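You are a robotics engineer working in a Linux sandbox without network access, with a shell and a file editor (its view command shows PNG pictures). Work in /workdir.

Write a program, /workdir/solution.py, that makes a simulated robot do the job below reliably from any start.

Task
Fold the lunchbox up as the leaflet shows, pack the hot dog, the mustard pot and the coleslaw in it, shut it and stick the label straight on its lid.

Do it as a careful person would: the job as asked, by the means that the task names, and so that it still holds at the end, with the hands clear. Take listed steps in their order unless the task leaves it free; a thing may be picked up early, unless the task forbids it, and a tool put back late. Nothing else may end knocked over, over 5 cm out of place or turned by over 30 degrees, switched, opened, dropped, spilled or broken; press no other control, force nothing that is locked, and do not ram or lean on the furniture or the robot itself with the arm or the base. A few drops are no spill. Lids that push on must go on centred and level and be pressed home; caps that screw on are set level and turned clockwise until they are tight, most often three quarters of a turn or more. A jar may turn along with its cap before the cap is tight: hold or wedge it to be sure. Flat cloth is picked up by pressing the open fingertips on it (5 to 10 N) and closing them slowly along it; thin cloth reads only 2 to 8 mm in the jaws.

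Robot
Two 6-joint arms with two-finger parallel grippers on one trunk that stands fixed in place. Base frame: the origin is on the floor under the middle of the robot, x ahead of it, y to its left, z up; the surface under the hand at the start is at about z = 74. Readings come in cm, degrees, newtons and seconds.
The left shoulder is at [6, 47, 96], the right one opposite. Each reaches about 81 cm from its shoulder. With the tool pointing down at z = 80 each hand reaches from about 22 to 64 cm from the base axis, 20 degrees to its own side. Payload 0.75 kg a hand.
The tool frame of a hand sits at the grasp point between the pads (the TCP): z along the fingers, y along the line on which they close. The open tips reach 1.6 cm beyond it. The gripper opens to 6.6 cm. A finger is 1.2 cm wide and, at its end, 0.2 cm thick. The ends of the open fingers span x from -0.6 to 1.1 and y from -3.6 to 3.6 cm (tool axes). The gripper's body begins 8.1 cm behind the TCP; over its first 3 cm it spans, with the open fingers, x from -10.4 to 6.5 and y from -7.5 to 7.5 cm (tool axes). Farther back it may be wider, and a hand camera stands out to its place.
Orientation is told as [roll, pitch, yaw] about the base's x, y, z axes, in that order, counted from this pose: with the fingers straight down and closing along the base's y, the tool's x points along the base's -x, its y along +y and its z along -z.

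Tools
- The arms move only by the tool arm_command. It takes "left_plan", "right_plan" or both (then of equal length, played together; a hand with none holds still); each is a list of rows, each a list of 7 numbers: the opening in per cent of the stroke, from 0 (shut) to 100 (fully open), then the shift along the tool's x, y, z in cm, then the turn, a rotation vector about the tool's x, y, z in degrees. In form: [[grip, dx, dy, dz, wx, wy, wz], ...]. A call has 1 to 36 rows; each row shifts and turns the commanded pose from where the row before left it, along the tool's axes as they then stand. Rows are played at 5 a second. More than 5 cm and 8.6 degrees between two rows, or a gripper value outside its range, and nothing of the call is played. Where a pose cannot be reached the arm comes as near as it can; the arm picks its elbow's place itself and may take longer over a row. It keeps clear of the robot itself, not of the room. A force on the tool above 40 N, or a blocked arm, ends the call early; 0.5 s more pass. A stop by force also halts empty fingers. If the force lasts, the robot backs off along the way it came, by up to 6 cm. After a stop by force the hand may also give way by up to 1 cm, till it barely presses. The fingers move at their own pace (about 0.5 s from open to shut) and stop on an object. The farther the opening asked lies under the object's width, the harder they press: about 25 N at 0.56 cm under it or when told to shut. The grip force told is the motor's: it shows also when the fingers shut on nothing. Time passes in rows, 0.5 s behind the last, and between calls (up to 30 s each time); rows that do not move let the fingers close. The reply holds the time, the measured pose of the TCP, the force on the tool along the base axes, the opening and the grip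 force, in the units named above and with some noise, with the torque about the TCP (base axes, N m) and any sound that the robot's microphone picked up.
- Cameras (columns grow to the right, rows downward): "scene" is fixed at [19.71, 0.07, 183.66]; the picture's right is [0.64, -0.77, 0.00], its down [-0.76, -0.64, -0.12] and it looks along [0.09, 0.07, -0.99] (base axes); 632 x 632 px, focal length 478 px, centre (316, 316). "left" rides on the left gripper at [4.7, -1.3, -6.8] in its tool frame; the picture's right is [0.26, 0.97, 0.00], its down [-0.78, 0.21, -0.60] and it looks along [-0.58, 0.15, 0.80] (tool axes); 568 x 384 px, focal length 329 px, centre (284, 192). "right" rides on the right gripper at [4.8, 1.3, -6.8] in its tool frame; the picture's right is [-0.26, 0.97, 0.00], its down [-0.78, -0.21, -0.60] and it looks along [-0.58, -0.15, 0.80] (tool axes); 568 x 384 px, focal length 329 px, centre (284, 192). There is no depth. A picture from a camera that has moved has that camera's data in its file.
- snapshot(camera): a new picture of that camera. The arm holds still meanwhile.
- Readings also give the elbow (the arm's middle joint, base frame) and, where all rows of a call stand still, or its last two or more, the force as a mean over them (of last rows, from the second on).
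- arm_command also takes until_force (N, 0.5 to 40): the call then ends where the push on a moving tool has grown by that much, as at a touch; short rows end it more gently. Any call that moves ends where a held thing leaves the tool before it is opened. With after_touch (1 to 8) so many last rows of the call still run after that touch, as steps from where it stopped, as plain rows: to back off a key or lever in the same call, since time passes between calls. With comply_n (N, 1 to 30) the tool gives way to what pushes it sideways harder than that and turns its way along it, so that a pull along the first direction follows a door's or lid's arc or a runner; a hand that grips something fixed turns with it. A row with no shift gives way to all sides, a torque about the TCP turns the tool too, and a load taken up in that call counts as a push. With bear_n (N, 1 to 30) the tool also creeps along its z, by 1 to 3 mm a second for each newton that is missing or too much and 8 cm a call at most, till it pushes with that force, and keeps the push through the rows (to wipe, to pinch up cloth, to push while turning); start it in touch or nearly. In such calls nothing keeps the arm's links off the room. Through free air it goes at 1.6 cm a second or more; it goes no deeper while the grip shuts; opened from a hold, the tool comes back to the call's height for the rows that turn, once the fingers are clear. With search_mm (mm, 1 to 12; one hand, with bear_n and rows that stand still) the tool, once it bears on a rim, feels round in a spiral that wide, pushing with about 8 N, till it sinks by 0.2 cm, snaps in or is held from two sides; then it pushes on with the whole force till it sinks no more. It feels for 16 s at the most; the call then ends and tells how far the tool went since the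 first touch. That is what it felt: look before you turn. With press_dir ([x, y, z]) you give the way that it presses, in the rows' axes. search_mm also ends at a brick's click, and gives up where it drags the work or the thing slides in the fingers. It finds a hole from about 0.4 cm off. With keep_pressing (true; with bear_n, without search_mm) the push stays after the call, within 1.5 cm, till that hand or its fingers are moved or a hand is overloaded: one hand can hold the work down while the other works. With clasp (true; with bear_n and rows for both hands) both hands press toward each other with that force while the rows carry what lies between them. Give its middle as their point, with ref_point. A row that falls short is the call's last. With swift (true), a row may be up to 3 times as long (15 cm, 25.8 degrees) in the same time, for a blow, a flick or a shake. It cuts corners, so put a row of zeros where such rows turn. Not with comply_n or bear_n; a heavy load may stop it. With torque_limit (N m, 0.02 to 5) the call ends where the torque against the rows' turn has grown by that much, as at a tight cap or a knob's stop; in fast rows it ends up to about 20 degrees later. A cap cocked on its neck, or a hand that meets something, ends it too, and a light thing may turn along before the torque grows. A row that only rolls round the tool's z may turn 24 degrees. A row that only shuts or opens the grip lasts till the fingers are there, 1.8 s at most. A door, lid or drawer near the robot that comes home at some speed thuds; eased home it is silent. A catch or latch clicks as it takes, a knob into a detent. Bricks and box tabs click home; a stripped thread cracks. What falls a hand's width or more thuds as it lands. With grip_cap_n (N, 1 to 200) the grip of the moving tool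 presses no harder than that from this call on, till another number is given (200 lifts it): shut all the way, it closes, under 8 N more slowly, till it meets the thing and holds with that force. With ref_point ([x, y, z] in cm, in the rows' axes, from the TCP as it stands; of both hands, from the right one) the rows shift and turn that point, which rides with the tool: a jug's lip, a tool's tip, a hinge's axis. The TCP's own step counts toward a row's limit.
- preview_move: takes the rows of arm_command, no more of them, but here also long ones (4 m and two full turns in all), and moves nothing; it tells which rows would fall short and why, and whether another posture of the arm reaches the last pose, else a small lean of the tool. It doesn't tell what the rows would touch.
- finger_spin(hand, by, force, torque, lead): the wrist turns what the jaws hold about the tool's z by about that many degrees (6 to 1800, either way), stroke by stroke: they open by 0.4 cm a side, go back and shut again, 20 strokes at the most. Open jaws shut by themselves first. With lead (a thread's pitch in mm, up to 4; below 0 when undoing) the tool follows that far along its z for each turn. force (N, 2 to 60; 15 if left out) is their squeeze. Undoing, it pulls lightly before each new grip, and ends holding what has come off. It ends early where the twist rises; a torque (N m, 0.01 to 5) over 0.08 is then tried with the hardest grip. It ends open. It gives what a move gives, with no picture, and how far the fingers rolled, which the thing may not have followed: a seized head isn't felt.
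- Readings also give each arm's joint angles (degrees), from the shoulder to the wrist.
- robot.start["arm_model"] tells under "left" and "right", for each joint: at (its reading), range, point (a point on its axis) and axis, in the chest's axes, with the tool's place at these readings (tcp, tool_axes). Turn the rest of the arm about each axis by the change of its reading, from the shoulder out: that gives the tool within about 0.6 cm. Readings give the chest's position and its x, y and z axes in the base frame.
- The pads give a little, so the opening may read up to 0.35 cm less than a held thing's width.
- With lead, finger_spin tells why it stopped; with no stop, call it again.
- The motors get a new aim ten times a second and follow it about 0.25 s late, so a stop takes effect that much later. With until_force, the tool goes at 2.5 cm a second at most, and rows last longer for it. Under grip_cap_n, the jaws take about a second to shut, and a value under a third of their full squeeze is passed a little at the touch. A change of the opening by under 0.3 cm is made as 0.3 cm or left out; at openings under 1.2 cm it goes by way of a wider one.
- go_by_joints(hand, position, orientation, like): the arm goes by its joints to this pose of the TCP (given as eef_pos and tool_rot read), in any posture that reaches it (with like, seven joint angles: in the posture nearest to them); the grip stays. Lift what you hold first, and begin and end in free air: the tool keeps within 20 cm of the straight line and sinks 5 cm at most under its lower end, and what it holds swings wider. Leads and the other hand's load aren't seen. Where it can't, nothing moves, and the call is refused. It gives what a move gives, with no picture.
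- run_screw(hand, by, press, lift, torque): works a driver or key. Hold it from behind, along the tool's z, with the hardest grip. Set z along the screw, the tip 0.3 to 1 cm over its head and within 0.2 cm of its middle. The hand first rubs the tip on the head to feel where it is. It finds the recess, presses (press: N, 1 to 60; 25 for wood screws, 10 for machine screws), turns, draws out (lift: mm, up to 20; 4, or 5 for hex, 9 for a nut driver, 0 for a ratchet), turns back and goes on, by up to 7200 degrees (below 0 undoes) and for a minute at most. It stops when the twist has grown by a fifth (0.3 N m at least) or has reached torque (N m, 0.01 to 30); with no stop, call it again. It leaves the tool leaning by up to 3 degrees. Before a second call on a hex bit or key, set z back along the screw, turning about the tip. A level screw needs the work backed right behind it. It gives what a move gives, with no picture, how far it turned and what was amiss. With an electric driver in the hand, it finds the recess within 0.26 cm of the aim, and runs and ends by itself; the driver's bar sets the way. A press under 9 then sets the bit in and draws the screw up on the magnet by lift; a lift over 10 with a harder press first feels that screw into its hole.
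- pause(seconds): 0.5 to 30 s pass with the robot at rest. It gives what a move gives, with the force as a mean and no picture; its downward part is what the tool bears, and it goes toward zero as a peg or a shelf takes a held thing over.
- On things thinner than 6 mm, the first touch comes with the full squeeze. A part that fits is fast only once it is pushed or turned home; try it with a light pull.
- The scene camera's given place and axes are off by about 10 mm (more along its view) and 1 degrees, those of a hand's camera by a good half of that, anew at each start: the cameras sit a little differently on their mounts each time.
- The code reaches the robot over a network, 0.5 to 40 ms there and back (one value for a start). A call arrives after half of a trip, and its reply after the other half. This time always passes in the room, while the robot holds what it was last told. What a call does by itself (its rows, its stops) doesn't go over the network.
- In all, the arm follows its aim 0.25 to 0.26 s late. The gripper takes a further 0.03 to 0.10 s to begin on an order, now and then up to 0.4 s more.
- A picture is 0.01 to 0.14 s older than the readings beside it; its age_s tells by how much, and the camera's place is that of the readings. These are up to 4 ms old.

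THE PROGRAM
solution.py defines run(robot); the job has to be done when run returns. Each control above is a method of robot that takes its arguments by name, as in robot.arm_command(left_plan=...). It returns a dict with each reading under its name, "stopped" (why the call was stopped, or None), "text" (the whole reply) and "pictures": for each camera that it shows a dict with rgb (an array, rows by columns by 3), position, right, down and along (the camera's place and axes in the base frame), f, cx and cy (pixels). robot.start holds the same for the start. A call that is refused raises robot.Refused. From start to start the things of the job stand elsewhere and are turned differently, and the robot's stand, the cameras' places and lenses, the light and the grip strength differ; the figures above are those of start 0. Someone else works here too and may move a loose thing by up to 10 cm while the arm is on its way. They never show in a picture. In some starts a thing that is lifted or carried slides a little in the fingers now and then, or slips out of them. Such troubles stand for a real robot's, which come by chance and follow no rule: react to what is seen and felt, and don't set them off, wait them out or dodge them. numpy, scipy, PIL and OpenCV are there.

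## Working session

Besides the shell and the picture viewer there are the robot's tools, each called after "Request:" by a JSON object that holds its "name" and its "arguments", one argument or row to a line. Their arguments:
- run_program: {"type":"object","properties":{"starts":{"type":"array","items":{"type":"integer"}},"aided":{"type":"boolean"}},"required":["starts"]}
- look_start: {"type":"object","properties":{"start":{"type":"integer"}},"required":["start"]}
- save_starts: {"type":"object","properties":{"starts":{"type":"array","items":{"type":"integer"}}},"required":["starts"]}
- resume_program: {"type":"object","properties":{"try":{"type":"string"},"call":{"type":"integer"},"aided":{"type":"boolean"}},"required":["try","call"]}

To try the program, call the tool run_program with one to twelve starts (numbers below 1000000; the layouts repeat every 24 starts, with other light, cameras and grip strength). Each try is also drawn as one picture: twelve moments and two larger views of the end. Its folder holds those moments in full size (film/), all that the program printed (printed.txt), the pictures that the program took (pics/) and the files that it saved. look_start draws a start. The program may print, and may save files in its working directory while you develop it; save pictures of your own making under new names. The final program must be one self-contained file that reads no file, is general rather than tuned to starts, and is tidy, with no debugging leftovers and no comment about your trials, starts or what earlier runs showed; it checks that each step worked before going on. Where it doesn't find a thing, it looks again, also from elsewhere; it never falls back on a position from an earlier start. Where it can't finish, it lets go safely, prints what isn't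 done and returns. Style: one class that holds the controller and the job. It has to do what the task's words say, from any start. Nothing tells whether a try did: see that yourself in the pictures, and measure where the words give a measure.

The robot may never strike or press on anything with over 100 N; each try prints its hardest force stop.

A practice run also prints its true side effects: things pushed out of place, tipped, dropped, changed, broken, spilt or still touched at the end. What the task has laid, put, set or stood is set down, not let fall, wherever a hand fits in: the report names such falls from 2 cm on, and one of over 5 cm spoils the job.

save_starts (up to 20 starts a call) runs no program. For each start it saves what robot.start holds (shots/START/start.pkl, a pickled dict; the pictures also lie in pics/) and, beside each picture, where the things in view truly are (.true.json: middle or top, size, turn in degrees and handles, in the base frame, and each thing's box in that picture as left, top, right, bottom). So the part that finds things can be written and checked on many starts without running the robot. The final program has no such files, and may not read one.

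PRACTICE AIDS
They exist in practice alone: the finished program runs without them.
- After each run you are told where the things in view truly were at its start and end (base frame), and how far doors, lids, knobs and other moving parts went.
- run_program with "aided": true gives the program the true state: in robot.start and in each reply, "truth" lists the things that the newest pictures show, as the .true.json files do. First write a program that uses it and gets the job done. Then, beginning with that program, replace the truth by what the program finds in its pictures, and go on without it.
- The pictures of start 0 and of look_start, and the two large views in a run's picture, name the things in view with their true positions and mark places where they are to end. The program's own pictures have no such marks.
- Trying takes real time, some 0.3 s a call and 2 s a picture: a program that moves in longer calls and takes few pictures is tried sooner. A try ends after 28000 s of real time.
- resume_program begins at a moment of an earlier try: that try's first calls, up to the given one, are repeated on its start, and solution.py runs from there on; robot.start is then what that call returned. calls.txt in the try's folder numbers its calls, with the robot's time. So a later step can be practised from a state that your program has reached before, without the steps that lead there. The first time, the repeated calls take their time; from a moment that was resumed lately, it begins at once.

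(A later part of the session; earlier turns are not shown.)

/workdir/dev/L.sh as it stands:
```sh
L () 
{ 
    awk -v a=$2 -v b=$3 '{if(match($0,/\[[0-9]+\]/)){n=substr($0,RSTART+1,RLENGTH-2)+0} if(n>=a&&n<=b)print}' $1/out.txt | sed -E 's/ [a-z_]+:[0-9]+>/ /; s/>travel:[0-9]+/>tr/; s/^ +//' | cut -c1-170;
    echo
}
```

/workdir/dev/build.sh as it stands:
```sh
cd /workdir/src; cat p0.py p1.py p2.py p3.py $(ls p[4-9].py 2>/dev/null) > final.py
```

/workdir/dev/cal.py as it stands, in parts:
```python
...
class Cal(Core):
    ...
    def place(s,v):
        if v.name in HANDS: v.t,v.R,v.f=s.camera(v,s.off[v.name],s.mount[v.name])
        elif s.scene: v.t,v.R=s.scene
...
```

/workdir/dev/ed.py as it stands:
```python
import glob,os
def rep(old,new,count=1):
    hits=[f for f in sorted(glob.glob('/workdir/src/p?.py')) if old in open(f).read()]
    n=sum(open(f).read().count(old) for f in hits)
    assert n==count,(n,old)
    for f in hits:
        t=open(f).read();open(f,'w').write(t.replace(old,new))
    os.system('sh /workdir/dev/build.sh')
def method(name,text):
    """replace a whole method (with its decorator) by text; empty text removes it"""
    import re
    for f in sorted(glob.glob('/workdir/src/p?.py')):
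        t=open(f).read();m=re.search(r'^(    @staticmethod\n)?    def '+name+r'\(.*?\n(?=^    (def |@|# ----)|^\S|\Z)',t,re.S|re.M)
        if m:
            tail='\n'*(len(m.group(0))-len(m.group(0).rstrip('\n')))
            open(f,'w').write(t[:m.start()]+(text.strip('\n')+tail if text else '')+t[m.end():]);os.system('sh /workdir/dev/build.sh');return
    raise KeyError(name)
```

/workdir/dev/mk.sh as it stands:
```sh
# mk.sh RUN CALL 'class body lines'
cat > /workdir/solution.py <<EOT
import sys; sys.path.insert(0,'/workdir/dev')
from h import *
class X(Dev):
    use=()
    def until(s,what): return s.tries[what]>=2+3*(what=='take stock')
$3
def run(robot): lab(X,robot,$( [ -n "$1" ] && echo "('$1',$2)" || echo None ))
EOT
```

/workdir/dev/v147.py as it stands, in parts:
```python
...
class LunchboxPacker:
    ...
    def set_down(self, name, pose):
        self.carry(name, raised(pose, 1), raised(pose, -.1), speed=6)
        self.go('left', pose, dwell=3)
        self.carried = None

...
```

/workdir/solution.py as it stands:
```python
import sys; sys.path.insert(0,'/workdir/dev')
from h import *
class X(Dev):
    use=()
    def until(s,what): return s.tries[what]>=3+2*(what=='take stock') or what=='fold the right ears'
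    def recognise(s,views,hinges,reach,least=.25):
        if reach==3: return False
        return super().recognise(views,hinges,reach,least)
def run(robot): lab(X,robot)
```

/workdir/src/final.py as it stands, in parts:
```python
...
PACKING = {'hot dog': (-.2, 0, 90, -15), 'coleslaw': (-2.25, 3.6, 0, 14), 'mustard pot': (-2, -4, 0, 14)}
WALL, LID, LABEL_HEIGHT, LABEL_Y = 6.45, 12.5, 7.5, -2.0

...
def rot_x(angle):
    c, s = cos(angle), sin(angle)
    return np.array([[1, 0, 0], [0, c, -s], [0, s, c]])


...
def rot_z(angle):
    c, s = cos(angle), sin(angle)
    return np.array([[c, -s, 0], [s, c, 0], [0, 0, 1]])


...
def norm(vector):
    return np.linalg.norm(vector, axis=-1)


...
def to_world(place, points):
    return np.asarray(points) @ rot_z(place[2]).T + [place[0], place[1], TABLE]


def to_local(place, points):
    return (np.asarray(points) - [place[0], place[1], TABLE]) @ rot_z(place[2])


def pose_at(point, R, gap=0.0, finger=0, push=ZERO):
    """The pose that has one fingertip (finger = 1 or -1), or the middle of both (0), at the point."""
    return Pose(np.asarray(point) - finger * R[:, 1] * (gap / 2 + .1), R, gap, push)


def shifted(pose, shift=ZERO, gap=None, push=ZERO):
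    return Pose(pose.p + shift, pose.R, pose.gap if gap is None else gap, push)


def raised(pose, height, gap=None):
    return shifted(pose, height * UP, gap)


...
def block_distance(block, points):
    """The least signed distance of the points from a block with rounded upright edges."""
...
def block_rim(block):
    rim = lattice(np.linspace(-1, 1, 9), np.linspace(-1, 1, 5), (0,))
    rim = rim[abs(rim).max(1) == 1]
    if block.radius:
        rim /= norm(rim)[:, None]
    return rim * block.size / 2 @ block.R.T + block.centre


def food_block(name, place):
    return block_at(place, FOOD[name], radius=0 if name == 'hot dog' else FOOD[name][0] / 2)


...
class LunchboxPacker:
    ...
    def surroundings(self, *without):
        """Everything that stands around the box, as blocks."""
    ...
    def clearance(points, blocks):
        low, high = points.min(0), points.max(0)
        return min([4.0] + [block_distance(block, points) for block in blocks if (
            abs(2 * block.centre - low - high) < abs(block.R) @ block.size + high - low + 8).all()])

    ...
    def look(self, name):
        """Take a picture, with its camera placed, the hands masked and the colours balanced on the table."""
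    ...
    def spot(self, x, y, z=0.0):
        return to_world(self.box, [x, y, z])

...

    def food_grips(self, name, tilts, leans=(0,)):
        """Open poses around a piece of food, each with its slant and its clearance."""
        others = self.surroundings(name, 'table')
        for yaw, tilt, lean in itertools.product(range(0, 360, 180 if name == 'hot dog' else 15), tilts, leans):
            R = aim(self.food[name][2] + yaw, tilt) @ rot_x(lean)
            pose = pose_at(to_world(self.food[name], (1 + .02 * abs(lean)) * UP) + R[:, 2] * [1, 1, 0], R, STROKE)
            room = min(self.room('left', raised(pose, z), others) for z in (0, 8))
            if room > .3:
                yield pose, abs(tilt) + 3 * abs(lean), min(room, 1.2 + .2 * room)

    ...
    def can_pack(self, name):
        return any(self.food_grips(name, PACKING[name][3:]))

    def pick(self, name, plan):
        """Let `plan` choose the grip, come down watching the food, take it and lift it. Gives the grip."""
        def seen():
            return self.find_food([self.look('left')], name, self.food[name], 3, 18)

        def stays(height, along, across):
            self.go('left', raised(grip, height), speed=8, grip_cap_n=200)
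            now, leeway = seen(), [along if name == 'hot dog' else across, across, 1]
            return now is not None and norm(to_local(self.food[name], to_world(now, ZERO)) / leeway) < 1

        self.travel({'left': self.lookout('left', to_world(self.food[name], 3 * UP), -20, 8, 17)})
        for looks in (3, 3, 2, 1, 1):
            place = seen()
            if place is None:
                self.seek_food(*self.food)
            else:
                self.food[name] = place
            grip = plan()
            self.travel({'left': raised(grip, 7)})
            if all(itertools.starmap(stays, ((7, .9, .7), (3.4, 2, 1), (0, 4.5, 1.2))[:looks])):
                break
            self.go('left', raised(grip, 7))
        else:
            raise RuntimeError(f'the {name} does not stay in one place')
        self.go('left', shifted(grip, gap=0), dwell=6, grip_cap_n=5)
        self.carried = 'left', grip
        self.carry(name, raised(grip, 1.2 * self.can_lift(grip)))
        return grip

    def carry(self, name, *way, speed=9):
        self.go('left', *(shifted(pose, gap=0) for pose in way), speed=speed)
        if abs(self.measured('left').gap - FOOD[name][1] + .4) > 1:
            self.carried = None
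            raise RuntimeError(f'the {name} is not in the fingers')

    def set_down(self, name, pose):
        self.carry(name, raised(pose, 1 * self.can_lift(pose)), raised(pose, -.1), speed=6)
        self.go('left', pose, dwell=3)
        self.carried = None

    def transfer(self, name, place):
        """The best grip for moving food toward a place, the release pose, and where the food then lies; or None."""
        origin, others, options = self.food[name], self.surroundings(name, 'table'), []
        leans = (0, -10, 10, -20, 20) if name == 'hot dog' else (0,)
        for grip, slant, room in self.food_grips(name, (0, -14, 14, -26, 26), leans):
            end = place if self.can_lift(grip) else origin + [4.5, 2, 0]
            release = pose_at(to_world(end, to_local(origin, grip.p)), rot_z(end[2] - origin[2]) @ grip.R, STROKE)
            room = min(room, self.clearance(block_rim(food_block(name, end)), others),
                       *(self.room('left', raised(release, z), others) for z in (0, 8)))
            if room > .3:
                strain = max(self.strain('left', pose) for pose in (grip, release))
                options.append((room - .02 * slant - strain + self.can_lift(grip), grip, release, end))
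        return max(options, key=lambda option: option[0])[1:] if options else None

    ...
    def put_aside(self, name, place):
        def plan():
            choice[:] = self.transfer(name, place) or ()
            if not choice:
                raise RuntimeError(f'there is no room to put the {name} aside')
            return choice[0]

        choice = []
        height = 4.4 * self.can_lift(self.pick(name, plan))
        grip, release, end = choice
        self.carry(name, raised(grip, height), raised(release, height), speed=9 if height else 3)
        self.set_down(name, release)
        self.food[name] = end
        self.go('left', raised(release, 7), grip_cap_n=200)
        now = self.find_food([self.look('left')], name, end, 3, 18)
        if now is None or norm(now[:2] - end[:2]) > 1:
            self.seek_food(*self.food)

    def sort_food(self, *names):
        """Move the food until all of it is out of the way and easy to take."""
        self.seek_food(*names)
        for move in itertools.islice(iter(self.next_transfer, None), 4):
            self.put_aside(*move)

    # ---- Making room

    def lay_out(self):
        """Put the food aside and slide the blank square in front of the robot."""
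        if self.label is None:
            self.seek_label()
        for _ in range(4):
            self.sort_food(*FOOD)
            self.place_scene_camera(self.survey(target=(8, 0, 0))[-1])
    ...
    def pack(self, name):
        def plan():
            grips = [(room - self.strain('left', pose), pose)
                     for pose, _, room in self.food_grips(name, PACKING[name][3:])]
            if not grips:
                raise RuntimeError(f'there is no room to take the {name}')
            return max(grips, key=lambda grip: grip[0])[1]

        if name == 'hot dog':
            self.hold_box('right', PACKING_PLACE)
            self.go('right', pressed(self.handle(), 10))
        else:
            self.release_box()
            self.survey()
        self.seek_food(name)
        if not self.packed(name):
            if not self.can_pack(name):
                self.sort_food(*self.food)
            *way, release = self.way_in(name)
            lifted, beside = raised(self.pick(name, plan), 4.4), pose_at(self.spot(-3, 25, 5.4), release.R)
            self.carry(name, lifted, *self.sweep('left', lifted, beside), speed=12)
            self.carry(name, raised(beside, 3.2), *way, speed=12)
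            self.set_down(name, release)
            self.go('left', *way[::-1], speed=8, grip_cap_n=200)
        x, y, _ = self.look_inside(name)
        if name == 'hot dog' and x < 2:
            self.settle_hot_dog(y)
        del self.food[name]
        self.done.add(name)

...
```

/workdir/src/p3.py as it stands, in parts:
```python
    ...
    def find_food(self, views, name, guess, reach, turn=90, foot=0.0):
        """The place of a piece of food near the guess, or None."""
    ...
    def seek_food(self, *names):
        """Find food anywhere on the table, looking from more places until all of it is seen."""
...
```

Request:
{"name": "run_program", "arguments": {
  "starts": [117,99],
  "aided": true
}}

```text
start 117: the program ran to its end; ended at 315 s after 183 calls; force stops 0; side effects: none; picture: runs/149_start117/film.png
truly, at the start (base frame, cm): lunchbox middle [29.0, -4.0, 74.1], turned -67.0 degrees; hot dog middle [31.1, 34.1, 75.8], turned -106.0 degrees; lunchbox inside top [29.4, -3.9, 74.3], turned -67.0 degrees; mustard pot middle [50.3, 39.5, 75.3], turned 87.0 degrees; coleslaw middle [49.5, 30.4, 75.7], turned 111.0 degrees; label middle [35.1, -35.0, 81.5], turned -74.0 degrees; lunchbox front wall middle [20.3, -7.8, 74.1], turned to 0.0 degrees (shut 90.0, open 0.0); lunchbox left lid wing middle [42.1, 14.1, 74.1], turned to 0.0 degrees (shut 90.0, open 0.0); lunchbox back wall middle [37.8, -0.3, 74.1], turned to -0.0 degrees (shut 90.0, open 0.0); lunchbox right outer wall middle [34.3, -16.5, 74.1], turned to 0.0 degrees (shut 90.0, open 0.0); lunchbox left back ear middle [32.7, 11.5, 74.1], turned to 0.0 degrees (shut 90.0, open 0.0); lunchbox left outer wall middle [23.8, 8.4, 74.1], turned to 0.0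 degrees (shut 90.0, open 0.0); lunchbox right front ear middle [25.4, -19.6, 74.1], turned to -0.0 degrees (shut 90.0, open 0.0); lunchbox right back ear middle [42.8, -12.2, 74.1], turned to 0.0 degrees (shut 90.0, open 0.0); lunchbox right wall top middle [35.7, -19.7, 74.1], turned to 0.0 degrees (shut 90.0, open 0.0); lunchbox left wall top middle [22.4, 11.6, 74.1], turned to 0.0 degrees (shut 90.0, open 0.0)
truly, at the end (base frame, cm): lunchbox middle [39.8, 7.2, 74.1], turned -99.0 degrees; hot dog middle [29.7, 46.0, 75.8], turned 179.0 degrees; lunchbox inside top [40.2, 7.1, 74.3], turned -99.0 degrees; mustard pot middle [52.2, 45.7, 75.3], turned 87.0 degrees; coleslaw middle [44.0, 46.1, 75.7], turned 110.0 degrees; label middle [35.1, -35.0, 81.5], turned -74.0 degrees; lunchbox left lid wing middle [48.2, 17.5, 86.8], turned to 8.1 degrees (shut 90.0, open 0.0); lunchbox tuck flap middle [47.1, 6.0, 95.7], turned to 0.2 degrees (shut 90.0, open 0.0); lunchbox left front ear middle [34.7, 21.0, 77.1], turned to -12.4 degrees (shut 90.0, open 0.0); lunchbox lid middle [46.7, 6.1, 86.7], turned to 1.0 degrees (shut 90.0, open 0.0); lunchbox right lid wing middle [44.9, -5.3, 86.8], turned to 0.3 degrees (shut 90.0, open 0.0); lunchbox front wall middle [33.3, 8.2, 77.3], turned to 87.8 degrees (shut 90.0, open 0.0); lunchbox left outer wall middle [41.9, 20.5, 74.2], turned to 0.0 degrees (shut 90.0, open 0.0); lunchbox left wall top middle [42.5, 24.0, 74.2], turned to 0.2 degrees (shut 90.0, open 0.0); lunchbox left back ear middle [49.5, 18.4, 77.1], turned to -26.1 degrees (shut 90.0, open 0.0); lunchbox left inner wall middle [43.0, 27.4, 74.2], turned to -0.0 degrees (shut 90.0, open 0.0)
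truly, parts that move: lunchbox front wall turns from 90 (shut) to 0 (open) degrees: 0 at the start, 0 to 148.6 on the way, 87.8 at the end; lunchbox left lid wing turns from 90 (shut) to 0 (open) degrees: 0 at the start, -5.2 to 53.9 on the way, 8.1 at the end; lunchbox back wall turns from 90 (shut) to 0 (open) degrees: -0 at the start, -0.1 to 153.5 on the way, 86.5 at the end; lunchbox right outer wall turns from 90 (shut) to 0 (open) degrees: 0 at the start, 0 to 2.1 on the way, -0 at the end; lunchbox left back ear turns from 90 (shut) to 0 (open) degrees: 0 at the start, -50 to 0.1 on the way, -26.1 at the end; lunchbox left outer wall turns from 90 (shut) to 0 (open) degrees: 0 at the start, -0.3 to 2.1 on the way, 0 at the end; lunchbox right front ear turns from 90 (shut) to 0 (open) degrees: -0 at the start, -28.8 to 1.4 on the way, -12.4 at the end; lunchbox right back ear turns from 90 (shut) to 0 (open) degrees: 0 at the start, -50 to 1.4 on the way, -26.1 at the end

start 99: the program ran to its end; ended at 338 s after 207 calls; force stops 0; side effects: none; picture: runs/149_start99/film.png
truly, at the start (base frame, cm): lunchbox middle [28.3, 5.2, 74.1], turned -124.0 degrees; hot dog middle [30.7, 41.2, 75.8], turned -117.0 degrees; lunchbox inside top [28.7, 5.0, 74.3], turned -124.0 degrees; mustard pot middle [53.9, 36.6, 75.3], turned -120.0 degrees; coleslaw middle [63.8, 28.6, 75.7], turned 70.0 degrees; label middle [34.1, -27.2, 81.5], turned -83.0 degrees; lunchbox left inner wall middle [39.6, 22.3, 74.1], turned to 0.0 degrees (shut 90.0, open 0.0); lunchbox left wall top middle [37.7, 19.4, 74.1], turned to 0.0 degrees (shut 90.0, open 0.0); lunchbox left front ear middle [27.6, 21.2, 74.1], turned to -0.0 degrees (shut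 90.0, open 0.0); lunchbox left outer wall middle [35.8, 16.5, 74.1], turned to 0.0 degrees (shut 90.0, open 0.0); lunchbox right back ear middle [29.1, -10.7, 74.1], turned to 0.0 degrees (shut 90.0, open 0.0); lunchbox right outer wall middle [20.9, -6.0, 74.1], turned to 0.0 degrees (shut 90.0, open 0.0); lunchbox back wall middle [36.3, 0.0, 74.1], turned to -0.0 degrees (shut 90.0, open 0.0); lunchbox right wall top middle [18.9, -8.9, 74.1], turned to 0.0 degrees (shut 90.0, open 0.0); lunchbox right lid wing middle [37.8, -14.9, 74.1], turned to 0.0 degrees (shut 90.0, open 0.0); lunchbox right inner wall middle [17.1, -11.8, 74.1], turned to 0.0 degrees (shut 90.0, open 0.0)
truly, at the end (base frame, cm): lunchbox middle [40.0, 8.2, 74.1], turned -99.0 degrees; hot dog middle [29.7, 46.2, 75.8], turned 180.0 degrees; lunchbox inside top [40.4, 8.1, 74.3], turned -99.0 degrees; mustard pot middle [49.9, 46.6, 75.3], turned -120.0 degrees; coleslaw middle [57.5, 46.7, 75.7], turned 71.0 degrees; label middle [34.1, -27.2, 81.5], turned -83.0 degrees; lunchbox left lid wing middle [48.2, 18.6, 86.8], turned to 8.1 degrees (shut 90.0, open 0.0); lunchbox tuck flap middle [46.9, 7.1, 95.7], turned to -0.0 degrees (shut 90.0, open 0.0); lunchbox left front ear middle [35.0, 21.9, 77.1], turned to -9.2 degrees (shut 90.0, open 0.0); lunchbox lid middle [46.8, 7.2, 86.7], turned to 1.9 degrees (shut 90.0, open 0.0); lunchbox right lid wing middle [45.0, -4.3, 86.8], turned to 0.3 degrees (shut 90.0, open 0.0); lunchbox front wall middle [33.5, 9.2, 77.3], turned to 86.5 degrees (shut 90.0, open 0.0); lunchbox left outer wall middle [42.0, 21.5, 74.1], turned to -0.0 degrees (shut 90.0, open 0.0); lunchbox left back ear middle [49.3, 19.6, 77.1], turned to -18.5 degrees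 (shut 90.0, open 0.0); lunchbox left wall top middle [42.6, 25.0, 74.2], turned to 0.1 degrees (shut 90.0, open 0.0); lunchbox left inner wall middle [43.1, 28.4, 74.2], turned to 0.0 degrees (shut 90.0, open 0.0)
truly, parts that move: lunchbox left inner wall turns from 90 (shut) to 0 (open) degrees: 0 at the start, 0 to 0 on the way, 0 at the end; lunchbox left wall top turns from 90 (shut) to 0 (open) degrees: 0 at the start, 0 to 0.1 on the way, 0.1 at the end; lunchbox left front ear turns from 90 (shut) to 0 (open) degrees: -0 at the start, -23.7 to 0.1 on the way, -9.2 at the end; lunchbox left outer wall turns from 90 (shut) to 0 (open) degrees: 0 at the start, 0 to 2.1 on the way, -0 at the end; lunchbox right back ear turns from 90 (shut) to 0 (open) degrees: 0 at the start, -37.4 to 1.4 on the way, -18.5 at the end; lunchbox right outer wall turns from 90 (shut) to 0 (open) degrees: 0 at the start, 0 to 2.7 on the way, 0 at the end; lunchbox back wall turns from 90 (shut) to 0 (open) degrees: -0 at the start, -0.1 to 150.2 on the way, 87.2 at the end; lunchbox right wall top turns from 90 (shut) to 0 (open) degrees: 0 at the start, 0 to 0.3 on the way, 0.3 at the end
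```

```bash
cd /workdir/runs; for d in 149_start117 149_start99; do echo $d; grep -E "##|While|fit\[|calibrated|!!" $d/out.txt | cut -c1-130; done; . ../dev/L.sh; L 149_start117 46 66 | cut -c1-120
```

```text
149_start117
## [0] 0s find the blank
* calibrated 29.2 -4.0 23.1 err 0.15 -0.00 0.04 scene True
## [30] 47s make room
* fit[86] q0.41 true(29.2 -4.0 23.1) err(0.1 0.0 0.0) 
* fit[102] q0.40 true(30.0 6.2 2.8) err(0.2 0.0 -0.1) 
## [102] 132s raise the back wall
* fit[114] q0.37 true(30.2 6.2 2.8) err(0.1 0.1 -0.4) lW=7(-7)
* fit[126] q0.38 true(30.3 6.3 2.1) err(0.0 0.2 -0.0) lW=22(+16)
* fit[141] q0.29 true(40.3 7.0 -5.3) err(0.1 0.1 -0.2) 
* fit[156] q0.20 true(39.7 6.6 -9.0) err(-0.1 0.7 -0.2) lBE~-26(+26)
* fit[169] q0.41 true(39.5 6.9 -8.3) err(0.2 0.2 -0.5) lW=8 rBE=-26 rW=0 B=87 F=23
## [169] 276s raise the front wall
* fit[183] q0.44 true(39.9 7.2 -8.9) err(0.1 0.2 -0.4) F=88(-4) B=86 lFE=-12 rFE=-12
## [183] 315s fold the right ears
## end [183] 315s real 335s
149_start99
## [0] 0s find the blank
* calibrated 28.2 5.0 -33.6 err -0.13 -0.26 -0.19 scene False
## [30] 47s make room
* fit[95] q0.41 true(28.2 5.0 -33.8) err(-0.0 0.0 -0.2) 
* fit[111] q0.39 true(30.0 7.2 -9.4) err(-0.0 -0.1 0.1) 
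* fit[127] q0.38 true(30.1 6.5 -2.1) err(0.1 0.0 0.2) 
## [127] 157s raise the back wall
* fit[139] q0.36 true(30.2 6.5 -1.9) err(0.0 -0.0 0.0) lW=6(+4)
* fit[151] q0.35 true(30.2 6.5 -1.9) err(0.0 -0.0 0.0) lW=22(+4)
* fit[166] q0.26 true(40.2 7.9 -5.0) err(0.1 0.0 -0.2) 
* fit[181] q0.17 true(39.5 7.6 -7.7) err(-0.0 0.5 0.0) lBE~-19(+19) rBE~-19(+19)
* fit[194] q0.38 true(39.7 7.8 -8.5) err(-0.0 -0.0 -0.3) lBE=-19 lW=8 rBE=-19 rW=0 B=88 F=24
## [194] 301s raise the front wall
* fit[207] q0.43 true(39.9 7.9 -8.8) err(-0.0 0.1 -0.0) F=86 B=87 lFE=-9 rFE=-9
## [207] 337s fold the right ears
## end [207] 337s real 361s
[46] 68.8 sort_food:1227>put_aside:1215>carry:1148 L(20.4 45.7 5.5) e(0 0 1) F(8 -1 -5) g5.25
[47] 70.1 sort_food:1227>put_aside:1216>set_down:1154>carry:1148 L(20.2 45.8 0.9) e(-2 2 -0) F(3 0 4) g5.25
[48] 71.5 sort_food:1227>put_aside:1216>set_down:1155 L(20.2 45.9 1.0) e(-2 2 -0) F(5 -1 -9) g6.53
[49] 72.6 sort_food:1227>put_aside:1218 L(20.3 45.7 8.1) e(-1 0 1) F(-2 2 -8) g6.53
* hot dog[50] (29.8 46.3 -1.8) err(-0.1 0.3 -0.8)
[51] 75.1 sort_food:1227>put_aside:1213>pick:1128>tr L(30.2 27.0 16.9) e(-0 1 -1) F(-13 3 -2) g6.53
* coleslaw[52] (49.5 30.6 0.0) err(-0.1 0.2 0.0)
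[53] 76.8 sort_food:1227>put_aside:1213>pick:1136>tr L(32.2 23.8 7.9) e(-1 -1 -1) F(3 -1 4) g6.53
[54] 77.6 sort_food:1227>put_aside:1213>pick:1137>stays:1124 L(32.2 23.8 7.9) e(-1 -1 -1) F(3 -0 4) g6.53
* coleslaw[55] (49.4 30.5 0.0) err(-0.2 0.1 0.0)
[56] 78.8 sort_food:1227>put_aside:1213>pick:1137>stays:1124 L(32.1 23.9 4.3) e(-2 1 -1) F(3 -2 3) g6.53
* coleslaw[57] (49.4 30.5 0.0) err(-0.3 0.1 0.0)
[58] 80.0 sort_food:1227>put_aside:1213>pick:1137>stays:1124 L(32.2 23.9 1.1) e(-1 0 1) F(0 -0 4) g6.53
* coleslaw[59] (49.3 30.4 0.0) err(-0.3 0.0 0.0)
[60] 83.0 sort_food:1227>put_aside:1213>pick:1142 L(32.1 23.9 0.9) e(-2 1 -1) F(-0 0 5) g5.18
[61] 83.8 sort_food:1227>put_aside:1213>pick:1144>carry:1148 L(32.2 23.9 2.1) e(-1 0 -1) F(-1 2 -7) g5.18
[62] 86.8 sort_food:1227>put_aside:1215>carry:1148 L(33.4 40.3 5.5) e(1 1 1) F(12 -0 -5) g5.18
[63] 88.2 sort_food:1227>put_aside:1216>set_down:1154>carry:1148 L(33.2 40.5 0.9) e(-1 4 0) F(3 0 4) g5.18
[64] 89.5 sort_food:1227>put_aside:1216>set_down:1155 L(33.1 40.6 1.0) e(-2 4 -0) F(6 0 -6) g6.57
[65] 90.7 sort_food:1227>put_aside:1218 L(33.2 40.3 8.1) e(-0 1 1) F(-2 1 -7) g6.57
* coleslaw[66] (43.8 46.1 0.0) err(-0.4 0.0 0.0)
```

```bash
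cd /workdir; sh dev/mk.sh 148_start117 90 "    scene_matches=0
    def until(s,what): return s.tries[what]>=4 or what=='raise the back wall'"
```

```text
(no output)
```

Request:
{"name": "resume_program", "arguments": {
  "try": "148_start117",
  "call": 90,
  "aided": true
}}

```text
start 117: the program ran to its end; ended at 158 s after 24 calls; force stops 0; side effects: hot dog was let fall 2 cm into its place; picture: runs/150_start117/film.png
truly, at the start (base frame, cm): lunchbox middle [29.0, -4.0, 74.1], turned -67.0 degrees; hot dog middle [31.1, 34.1, 75.8], turned -106.0 degrees; lunchbox inside top [29.4, -3.9, 74.3], turned -67.0 degrees; mustard pot middle [50.3, 39.5, 75.3], turned 87.0 degrees; coleslaw middle [49.5, 30.4, 75.7], turned 111.0 degrees; label middle [35.1, -35.0, 81.5], turned -74.0 degrees; lunchbox front wall middle [20.3, -7.8, 74.1], turned to 0.0 degrees (shut 90.0, open 0.0); lunchbox left lid wing middle [42.1, 14.1, 74.1], turned to 0.0 degrees (shut 90.0, open 0.0); lunchbox back wall middle [37.8, -0.3, 74.1], turned to -0.0 degrees (shut 90.0, open 0.0); lunchbox right outer wall middle [34.3, -16.5, 74.1], turned to 0.0 degrees (shut 90.0, open 0.0); lunchbox left back ear middle [32.7, 11.5, 74.1], turned to 0.0 degrees (shut 90.0, open 0.0); lunchbox left outer wall middle [23.8, 8.4, 74.1], turned to 0.0 degrees (shut 90.0, open 0.0); lunchbox right front ear middle [25.4, -19.6, 74.1], turned to -0.0 degrees (shut 90.0, open 0.0); lunchbox right back ear middle [42.8, -12.2, 74.1], turned to 0.0 degrees (shut 90.0, open 0.0); lunchbox right wall top middle [35.7, -19.7, 74.1], turned to 0.0 degrees (shut 90.0, open 0.0); lunchbox left wall top middle [22.4, 11.6, 74.1], turned to 0.0 degrees (shut 90.0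, open 0.0)
truly, at the end (base frame, cm): lunchbox middle [29.0, -4.0, 74.1], turned -67.0 degrees; hot dog middle [21.9, 30.2, 75.8], turned -107.0 degrees; lunchbox inside top [29.4, -3.9, 74.3], turned -67.0 degrees; mustard pot middle [50.3, 39.5, 75.3], turned 87.0 degrees; coleslaw middle [49.5, 30.4, 75.7], turned 111.0 degrees; label middle [35.1, -35.0, 81.5], turned -74.0 degrees; lunchbox right front ear middle [25.4, -19.6, 74.1], turned to -0.0 degrees (shut 90.0, open 0.0); lunchbox right outer wall middle [34.3, -16.5, 74.1], turned to 0.0 degrees (shut 90.0, open 0.0); lunchbox left outer wall middle [23.8, 8.4, 74.1], turned to 0.0 degrees (shut 90.0, open 0.0); lunchbox right wall top middle [35.7, -19.7, 74.1], turned to 0.0 degrees (shut 90.0, open 0.0); lunchbox left wall top middle [22.4, 11.6, 74.1], turned to 0.0 degrees (shut 90.0, open 0.0); lunchbox right inner wall middle [37.0, -22.8, 74.1], turned to 0.0 degrees (shut 90.0, open 0.0); lunchbox left front ear middle [15.3, 4.1, 74.1], turned to -0.0 degrees (shut 90.0, open 0.0); lunchbox left inner wall middle [21.0, 14.8, 74.1], turned to 0.0 degrees (shut 90.0, open 0.0); lunchbox left back ear middle [32.7, 11.5, 74.1], turned to 0.0 degrees (shut 90.0, open 0.0); label feeder middle [37.6, -34.3, 77.7], turned -74.0 degrees
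truly, parts that move: lunchbox front wall turns from 90 (shut) to 0 (open) degrees: 0 at the start, 0 to 0 on the way, 0 at the end; lunchbox left lid wing turns from 90 (shut) to 0 (open) degrees: 0 at the start, 0 to 0 on the way, 0 at the end; lunchbox back wall turns from 90 (shut) to 0 (open) degrees: -0 at the start, -0 to -0 on the way, -0 at the end; lunchbox right outer wall turns from 90 (shut) to 0 (open) degrees: 0 at the start, 0 to 0 on the way, 0 at the end; lunchbox left back ear turns from 90 (shut) to 0 (open) degrees: 0 at the start, 0 to 0 on the way, 0 at the end; lunchbox left outer wall turns from 90 (shut) to 0 (open) degrees: 0 at the start, 0 to 0 on the way, 0 at the end; lunchbox right front ear turns from 90 (shut) to 0 (open) degrees: -0 at the start, -0 to -0 on the way, -0 at the end; lunchbox right back ear turns from 90 (shut) to 0 (open) degrees: 0 at the start, 0 to 0 on the way, 0 at the end
```

```bash
cd /workdir/runs; . ../dev/L.sh; L $(ls -d 150_*) 90 128 | cut -c1-130
```

```text
## [90] 124s make room
[91] 128.3 sort_food:1225>seek_food:1029>tr L(19.9 43.2 27.1) e(1 -1 1) F(9 -2 2) g6.60
* hot dog[92] (22.2 31.0 73.8) err(0.2 0.7 0.8)
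* coleslaw[92] (49.2 30.8 0.0) err(-0.4 0.3 0.0)
* mustard pot[92] (50.0 39.8 0.0) err(-0.4 0.3 0.0)
[93] 131.1 sort_food:1227>put_aside:1213>pick:1128>tr L(9.3 35.2 17.3) e(1 3 3) F(2 -1 5) g6.60
* hot dog[94] (21.9 30.2 73.8) err(-0.1 -0.1 0.8)
While trying to make room: there is no room to put the hot dog aside
## [94] 131s take stock
[95] 133.0 <genexpr>:1946>take_stock:1929>let_go:1925>tr L(19.6 44.0 24.0) e(0 2 -0) F(8 -2 4) g6.60
[97] 136.1 <genexpr>:1946>take_stock:1929>let_go:1925>tr R(-15.2 -37.2 24.1) e(-1 -1 1) F(7 1 3) g6.60
[99] 140.7 <genexpr>:1946>take_stock:1932>survey:973>tr L(-1.0 10.7 25.9) e(1 1 -1) F(-6 12 -5) g6.60 R(-5.7 -12.7 25.9) e(-0 -0 -
* fit[102] q0.39 true(29.2 -4.0 23.2) err(0.1 0.1 0.0) 
## [102] 141s make room
[103] 145.1 sort_food:1225>seek_food:1029>tr L(19.7 43.2 27.1) e(-0 -1 1) F(10 -2 2) g6.60
* hot dog[104] (22.1 30.6 74.3) err(0.1 0.4 1.3)
* coleslaw[104] (49.2 30.7 0.0) err(-0.4 0.3 0.0)
* mustard pot[104] (50.1 39.8 0.0) err(-0.3 0.2 0.0)
[105] 147.8 sort_food:1227>put_aside:1213>pick:1128>tr L(9.2 34.6 17.0) e(1 1 -0) F(2 -0 5) g6.60
* hot dog[106] (21.9 30.2 73.3) err(-0.1 -0.0 0.3)
While trying to make room: there is no room to put the hot dog aside
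## [106] 148s take stock
[107] 149.7 <genexpr>:1946>take_stock:1929>let_go:1925>tr L(19.5 43.7 24.0) e(-1 -0 0) F(9 -1 4) g6.60
[109] 152.8 <genexpr>:1946>take_stock:1929>let_go:1925>tr R(-15.0 -37.2 24.2) e(1 -0 2) F(7 2 3) g6.60
[111] 157.4 <genexpr>:1946>take_stock:1932>survey:973>tr L(-0.9 10.8 26.1) e(2 1 1) F(-5 11 -5) g6.60 R(-5.4 -12.4 26.0) e(2 2 -0)
* fit[114] q0.39 true(29.2 -4.0 23.2) err(0.1 0.0 0.0) 
## [114] 157s make room
## end [114] 157s real 32s
```

```bash
cd /workdir/dev; python3 - <<'EOF'
from ed import *
method('transfer','''    def transfer(self, name, place):
        """The best grip and release pose for putting food in another place, or None."""
        origin, others, options = self.food[name], self.surroundings(name, 'table'), []
        for grip, slant, room in self.food_grips(name, TILTS):
            release = pose_at(to_world(place, to_local(origin, grip.p)), rot_z(place[2] - origin[2]) @ grip.R, STROKE)
            room = min(room, *(self.room('left', raised(release, z), others) for z in (0, 8)))
            if room > .3:
                strain = max(self.strain('left', pose) for pose in (grip, release))
                options.append((room - .02 * slant - strain, grip, release))
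        return max(options, key=lambda option: option[0])[1:] if options else None
''')
rep('''    @staticmethod
    def can_lift(grip):
        """Food would roll out of fingers that lean sideways, so these only draw it along the table."""
        return abs(grip.R[2, 1]) < .1
''','''    def best_grip(self, name, *choices):
        grips = [(room - .02 * slant - self.strain('left', pose), pose)
                 for pose, slant, room in self.food_grips(name, *choices)]
        if not grips:
            raise RuntimeError(f'there is no room to take the {name}')
        return max(grips, key=lambda grip: grip[0])[1]
''')
method('food_grips','''    def food_grips(self, name, tilts, leans=(0,), offsets=(0,)):
        """Open poses around a piece of food, each with its slant and its clearance."""
        others, yaws = self.surroundings(name, 'table'), range(0, 360, 180 if name == 'hot dog' else 15)
        for yaw, tilt, lean, offset in itertools.product(yaws, tilts, leans, offsets):
            R = aim(self.food[name][2] + yaw, tilt) @ rot_x(lean)
            pose = pose_at(to_world(self.food[name], [offset, 0, 1 + .02 * abs(lean)]) + R[:, 2] * [1, 1, 0], R, STROKE)
            room = min(self.room('left', raised(pose, z), others) for z in (0, 8))
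            if room > .3:
                yield pose, abs(tilt) + abs(lean), min(room, 1.2 + .2 * room)
''')
rep('''        self.carry(name, raised(grip, 1.2 * self.can_lift(grip)))
''','')
rep('come down watching the food, take it and lift it. Gives the grip.','come down watching the food, and take hold of it. Gives the grip.')
rep("raised(pose, 1 * self.can_lift(pose))","raised(pose, 1)")
rep('''        height = 4.4 * self.can_lift(self.pick(name, plan))
        grip, release, end = choice
        self.carry(name, raised(grip, height), raised(release, height), speed=9 if height else 3)
        self.set_down(name, release)
        self.food[name] = end
        self.go('left', raised(release, 7), grip_cap_n=200)
        now = self.find_food([self.look('left')], name, end, 3, 18)
        if now is None or norm(now[:2] - end[:2]) > 1:
            self.seek_food(*self.food)
''','''        self.pick(name, plan)
        grip, release = choice
        self.carry(name, raised(grip, 1.2))
        self.carry(name, raised(grip, 4.4), raised(release, 4.4))
        self.set_down(name, release)
        self.food[name] = place
        self.go('left', raised(release, 7), grip_cap_n=200)
        now = self.find_food([self.look('left')], name, place, 3, 18)
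        if now is None or norm(now[:2] - place[:2]) > 1:
            self.seek_food(*self.food)

    def cornered(self, name):
        near = block_distance(FURNITURE['stand'], block_rim(food_block(name, self.food[name]))) < 4
        return near and not self.can_pack(name)

    def draw_out(self, name):
        """Draw food away from the stand, in a grip that need not be good enough to lift it."""
        offsets = (0, -5, 5) if name == 'hot dog' else (0,)
        grip = self.pick(name, partial(self.best_grip, name, TILTS, (0, -10, 10, -20, 20), offsets))
        self.carried, release = None, shifted(grip, [4.5, 2, 0])
        self.go('left', shifted(release, gap=0), release, speed=3, dwell=3)
        self.go('left', raised(release, 7), grip_cap_n=200)
        self.seek_food(*self.food)
''')
rep('''        self.seek_food(*names)
        for move in''','''        self.seek_food(*names)
        for name in filter(self.cornered, 2 * names):
            self.draw_out(name)
        for move in''')
rep('''        def plan():
            grips = [(room - self.strain('left', pose), pose)
                     for pose, _, room in self.food_grips(name, PACKING[name][3:])]
            if not grips:
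                raise RuntimeError(f'there is no room to take the {name}')
            return max(grips, key=lambda grip: grip[0])[1]

''','')
rep('''            lifted, beside = raised(self.pick(name, plan), 4.4), pose_at(self.spot(-3, 25, 5.4), release.R)
''','''            grip = self.pick(name, partial(self.best_grip, name, PACKING[name][3:]))
            lifted, beside = raised(grip, 4.4), pose_at(self.spot(-3, 25, 5.4), release.R)
            self.carry(name, raised(grip, 1.2))
''')
rep('''WALL, LID, LABEL_HEIGHT''','''TILTS = (0, -14, 14, -26, 26)
WALL, LID, LABEL_HEIGHT''')
EOF
```

```text
(no output)
```

Request:
{"name": "resume_program", "arguments": {
  "try": "148_start117",
  "call": 90,
  "aided": true
}}

```text
start 117: the program ran to its end; ended at 228 s after 84 calls; force stops 0; side effects: none; picture: runs/151_start117/film.png
truly, at the start (base frame, cm): lunchbox middle [29.0, -4.0, 74.1], turned -67.0 degrees; hot dog middle [31.1, 34.1, 75.8], turned -106.0 degrees; lunchbox inside top [29.4, -3.9, 74.3], turned -67.0 degrees; mustard pot middle [50.3, 39.5, 75.3], turned 87.0 degrees; coleslaw middle [49.5, 30.4, 75.7], turned 111.0 degrees; label middle [35.1, -35.0, 81.5], turned -74.0 degrees; lunchbox front wall middle [20.3, -7.8, 74.1], turned to 0.0 degrees (shut 90.0, open 0.0); lunchbox left lid wing middle [42.1, 14.1, 74.1], turned to 0.0 degrees (shut 90.0, open 0.0); lunchbox back wall middle [37.8, -0.3, 74.1], turned to -0.0 degrees (shut 90.0, open 0.0); lunchbox right outer wall middle [34.3, -16.5, 74.1], turned to 0.0 degrees (shut 90.0, open 0.0); lunchbox left back ear middle [32.7, 11.5, 74.1], turned to 0.0 degrees (shut 90.0, open 0.0); lunchbox left outer wall middle [23.8, 8.4, 74.1], turned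 to 0.0 degrees (shut 90.0, open 0.0); lunchbox right front ear middle [25.4, -19.6, 74.1], turned to -0.0 degrees (shut 90.0, open 0.0); lunchbox right back ear middle [42.8, -12.2, 74.1], turned to 0.0 degrees (shut 90.0, open 0.0); lunchbox right wall top middle [35.7, -19.7, 74.1], turned to 0.0 degrees (shut 90.0, open 0.0); lunchbox left wall top middle [22.4, 11.6, 74.1], turned to 0.0 degrees (shut 90.0, open 0.0)
truly, at the end (base frame, cm): lunchbox middle [29.9, 6.1, 74.2], turned -87.0 degrees; hot dog middle [29.9, 45.8, 75.8], turned -179.0 degrees; lunchbox inside top [30.3, 6.1, 74.3], turned -87.0 degrees; mustard pot middle [52.1, 46.0, 75.3], turned 87.0 degrees; coleslaw middle [44.4, 45.9, 75.7], turned 109.0 degrees; label middle [35.1, -35.0, 81.5], turned -74.0 degrees; lunchbox right wall top middle [30.7, -10.9, 74.2], turned to 0.4 degrees (shut 90.0, open 0.0); lunchbox right outer wall middle [30.5, -7.4, 74.1], turned to -0.0 degrees (shut 90.0, open 0.0); lunchbox left wall top middle [29.1, 23.1, 74.2], turned to 0.2 degrees (shut 90.0, open 0.0); lunchbox left inner wall middle [29.0, 26.5, 74.2], turned to 0.0 degrees (shut 90.0, open 0.0); lunchbox right inner wall middle [30.8, -14.3, 74.2], turned to 0.0 degrees (shut 90.0, open 0.0); lunchbox left outer wall middle [29.3, 19.6, 74.1], turned to -0.0 degrees (shut 90.0, open 0.0); lunchbox right front ear middle [21.1, -7.2, 74.2], turned to 0.1 degrees (shut 90.0, open 0.0); lunchbox left front ear middle [19.9, 18.5, 74.2], turned to 0.0 degrees (shut 90.0, open 0.0); lunchbox left back ear middle [38.7, 19.4, 74.2], turned to 0.0 degrees (shut 90.0, open 0.0); lunchbox right back ear middle [39.9, -6.3, 74.2], turned to 0.1 degrees (shut 90.0, open 0.0)
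truly, parts that move: lunchbox front wall turns from 90 (shut) to 0 (open) degrees: 0 at the start, 0 to 0.1 on the way, 0.1 at the end; lunchbox left lid wing turns from 90 (shut) to 0 (open) degrees: 0 at the start, 0 to 0 on the way, 0 at the end; lunchbox back wall turns from 90 (shut) to 0 (open) degrees: -0 at the start, -0 to -0 on the way, 0 at the end; lunchbox right outer wall turns from 90 (shut) to 0 (open) degrees: 0 at the start, 0 to 0 on the way, -0 at the end; lunchbox left back ear turns from 90 (shut) to 0 (open) degrees: 0 at the start, 0 to 0 on the way, 0 at the end; lunchbox left outer wall turns from 90 (shut) to 0 (open) degrees: 0 at the start, 0 to 0 on the way, -0 at the end; lunchbox right front ear turns from 90 (shut) to 0 (open) degrees: -0 at the start, -0 to 0.1 on the way, 0.1 at the end; lunchbox right back ear turns from 90 (shut) to 0 (open) degrees: 0 at the start, 0 to 0.1 on the way, 0.1 at the end
```

```bash
cd /workdir/runs; . ../dev/L.sh; L $(ls -d 151_*) 90 120 | cut -c1-130; grep -E "##|While" 151_*/out.txt; cd ..;  sh dev/mk.sh 148_start99 237 "    scene_matches=0
    def until(s,what): return s.tries[what]>=4 or what=='fold the right ears'"
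```

```text
## [90] 124s make room
[91] 128.3 sort_food:1238>seek_food:1030>tr L(19.9 43.2 27.1) e(2 -1 1) F(10 -2 2) g6.60
* hot dog[92] (22.2 30.7 73.8) err(0.1 0.5 0.8)
* coleslaw[92] (49.3 30.8 0.0) err(-0.3 0.3 0.0)
* mustard pot[92] (50.0 39.8 0.0) err(-0.4 0.3 0.0)
[93] 130.9 sort_food:1240>draw_out:1230>pick:1131>tr L(9.2 34.9 17.3) e(1 2 3) F(2 -1 5) g6.60
* hot dog[94] (21.9 30.3 73.8) err(-0.1 0.0 0.8)
[95] 134.9 sort_food:1240>draw_out:1230>pick:1139>tr L(9.5 38.3 8.5) e(-0 0 1) F(2 -2 5) g6.60
[96] 135.6 sort_food:1240>draw_out:1230>pick:1140>stays:1127 L(9.5 38.3 8.4) e(-0 1 0) F(1 -2 3) g6.60
* hot dog[97] (21.7 30.4 70.2) err(-0.3 0.1 -2.8)
[98] 136.9 sort_food:1240>draw_out:1230>pick:1140>stays:1127 L(9.6 38.3 4.9) e(0 0 1) F(2 -1 6) g6.60
* hot dog[99] (21.8 30.4 70.2) err(-0.2 0.2 -2.8)
[100] 138.2 sort_food:1240>draw_out:1230>pick:1140>stays:1127 L(9.5 38.3 1.5) e(-1 0 1) F(3 -0 5) g6.60
* hot dog[101] (21.9 30.3 72.8) err(-0.1 0.0 -0.2)
[102] 141.0 sort_food:1240>draw_out:1230>pick:1145 L(9.5 38.3 1.4) e(-0 1 -0) F(1 1 4) g5.08
[103] 144.4 sort_food:1240>draw_out:1232 L(14.5 38.4 1.4) e(1 1 0) F(-6 1 2) g6.57
[104] 145.5 sort_food:1240>draw_out:1233 L(14.8 38.5 8.5) e(3 1 1) F(-2 0 -7) g6.57
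[105] 147.7 sort_food:1240>draw_out:1234>seek_food:1030>tr L(19.7 43.2 27.1) e(2 -2 1) F(2 -1 -6) g6.57
* hot dog[106] (25.7 32.9 72.8) err(-0.2 0.7 -0.2)
* mustard pot[106] (49.7 40.1 0.0) err(-0.7 0.5 0.0)
* coleslaw[106] (49.2 30.8 0.0) err(-0.5 0.3 0.0)
[107] 151.0 sort_food:1242>put_aside:1212>pick:1131>tr L(10.2 37.0 16.9) e(2 3 -1) F(1 0 5) g6.57
* hot dog[108] (25.8 32.1 72.4) err(-0.1 -0.0 -0.6)
[109] 153.5 sort_food:1242>put_aside:1212>pick:1139>tr L(11.0 34.5 8.1) e(1 1 1) F(3 -1 6) g6.57
[110] 154.3 sort_food:1242>put_aside:1212>pick:1140>stays:1127 L(11.0 34.5 8.0) e(1 2 0) F(2 0 5) g6.57
* hot dog[111] (25.8 32.4 72.4) err(-0.1 0.3 -0.6)
[112] 155.5 sort_food:1242>put_aside:1212>pick:1140>stays:1127 L(10.9 34.5 4.5) e(0 2 1) F(4 -1 5) g6.57
* hot dog[113] (25.7 32.2 72.4) err(-0.2 0.0 -0.6)
[114] 156.8 sort_food:1242>put_aside:1212>pick:1140>stays:1127 L(10.8 34.3 1.0) e(-0 -0 0) F(3 -1 4) g6.57
* hot dog[115] (25.8 32.2 72.4) err(-0.1 0.0 -0.6)
[116] 159.6 sort_food:1242>put_aside:1212>pick:1145 L(10.8 34.4 0.9) e(-1 1 -1) F(3 -1 6) g5.25
[117] 160.3 sort_food:1242>put_aside:1214>carry:1150 L(10.7 34.3 2.1) e(-1 0 -1) F(5 -2 -9) g5.25
[118] 164.5 sort_food:1242>put_aside:1215>carry:1150 L(20.2 45.8 5.6) e(1 0 2) F(-8 0 -0) g5.25
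[119] 165.8 sort_food:1242>put_aside:1216>set_down:1156>carry:1150 L(19.9 45.7 1.0) e(-2 -0 1) F(4 1 3) g5.25
[120] 167.2 sort_food:1242>put_aside:1216>set_down:1157 L(19.9 45.7 1.2) e(-3 -0 2) F(9 -1 -7) g6.53

## [90] 124s make room
## [174] 228s raise the back wall
## end [174] 228s real 128s
```

Request:
{"name": "resume_program", "arguments": {
  "try": "148_start99",
  "call": 237,
  "aided": true
}}

```text
start 99: the program ran to its end; ended at 459 s after 44 calls; force stops 0; side effects: none; picture: runs/152_start99/film.png
truly, at the start (base frame, cm): lunchbox middle [28.3, 5.2, 74.1], turned -124.0 degrees; hot dog middle [30.7, 41.2, 75.8], turned -117.0 degrees; lunchbox inside top [28.7, 5.0, 74.3], turned -124.0 degrees; mustard pot middle [53.9, 36.6, 75.3], turned -120.0 degrees; coleslaw middle [63.8, 28.6, 75.7], turned 70.0 degrees; label middle [34.1, -27.2, 81.5], turned -83.0 degrees; lunchbox left inner wall middle [39.6, 22.3, 74.1], turned to 0.0 degrees (shut 90.0, open 0.0); lunchbox left wall top middle [37.7, 19.4, 74.1], turned to 0.0 degrees (shut 90.0, open 0.0); lunchbox left front ear middle [27.6, 21.2, 74.1], turned to -0.0 degrees (shut 90.0, open 0.0); lunchbox left outer wall middle [35.8, 16.5, 74.1], turned to 0.0 degrees (shut 90.0, open 0.0); lunchbox right back ear middle [29.1, -10.7, 74.1], turned to 0.0 degrees (shut 90.0, open 0.0); lunchbox right outer wall middle [20.9, -6.0, 74.1], turned to 0.0 degrees (shut 90.0, open 0.0); lunchbox back wall middle [36.3, 0.0, 74.1], turned to -0.0 degrees (shut 90.0, open 0.0); lunchbox right wall top middle [18.9, -8.9, 74.1], turned to 0.0 degrees (shut 90.0, open 0.0); lunchbox right lid wing middle [37.8, -14.9, 74.1], turned to 0.0 degrees (shut 90.0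, open 0.0); lunchbox right inner wall middle [17.1, -11.8, 74.1], turned to 0.0 degrees (shut 90.0, open 0.0)
truly, at the end (base frame, cm): lunchbox middle [41.8, 7.3, 74.2], turned -90.0 degrees; hot dog middle [30.2, 45.7, 75.8], turned -171.0 degrees; lunchbox inside top [42.2, 7.3, 74.4], turned -90.0 degrees; mustard pot middle [49.8, 46.4, 75.3], turned -119.0 degrees; coleslaw middle [57.7, 46.7, 75.7], turned 71.0 degrees; label middle [34.1, -27.2, 81.5], turned -83.0 degrees; lunchbox left lid wing middle [49.1, 18.9, 86.8], turned to -5.2 degrees (shut 90.0, open 0.0); lunchbox tuck flap middle [49.0, 7.4, 95.8], turned to 0.1 degrees (shut 90.0, open 0.0); lunchbox left front ear middle [34.8, 20.2, 77.1], turned to -12.1 degrees (shut 90.0, open 0.0); lunchbox lid middle [48.7, 7.3, 86.7], turned to 1.3 degrees (shut 90.0, open 0.0); lunchbox left wall top middle [42.0, 24.3, 74.6], turned to 1.8 degrees (shut 90.0, open 0.0); lunchbox left outer wall middle [41.9, 20.8, 74.4], turned to 4.0 degrees (shut 90.0, open 0.0); lunchbox left inner wall middle [42.0, 27.7, 74.9], turned to 0.0 degrees (shut 90.0, open 0.0); lunchbox front wall middle [35.3, 7.4, 77.3], turned to 87.6 degrees (shut 90.0, open 0.0); lunchbox left back ear middle [49.1, 20.1, 77.1], turned to -13.3 degrees (shut 90.0, open 0.0); lunchbox right lid wing middle [49.5, -4.1, 86.9], turned to -20.2 degrees (shut 90.0, open 0.0)
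truly, parts that move: lunchbox left inner wall turns from 90 (shut) to 0 (open) degrees: 0 at the start, -0.9 to 0 on the way, 0 at the end; lunchbox left wall top turns from 90 (shut) to 0 (open) degrees: 0 at the start, -0.2 to 1.8 on the way, 1.8 at the end; lunchbox left front ear turns from 90 (shut) to 0 (open) degrees: -0 at the start, -28.1 to 9.5 on the way, -12.1 at the end; lunchbox left outer wall turns from 90 (shut) to 0 (open) degrees: 0 at the start, 0 to 9.4 on the way, 4 at the end; lunchbox right back ear turns from 90 (shut) to 0 (open) degrees: 0 at the start, -28.4 to 1.4 on the way, -10.6 at the end; lunchbox right outer wall turns from 90 (shut) to 0 (open) degrees: 0 at the start, -3.2 to 2.2 on the way, -1.2 at the end; lunchbox back wall turns from 90 (shut) to 0 (open) degrees: -0 at the start, -0.1 to 96.5 on the way, 86.9 at the end; lunchbox right wall top turns from 90 (shut) to 0 (open) degrees: 0 at the start, -1.6 to 0.8 on the way, 0.8 at the end
```

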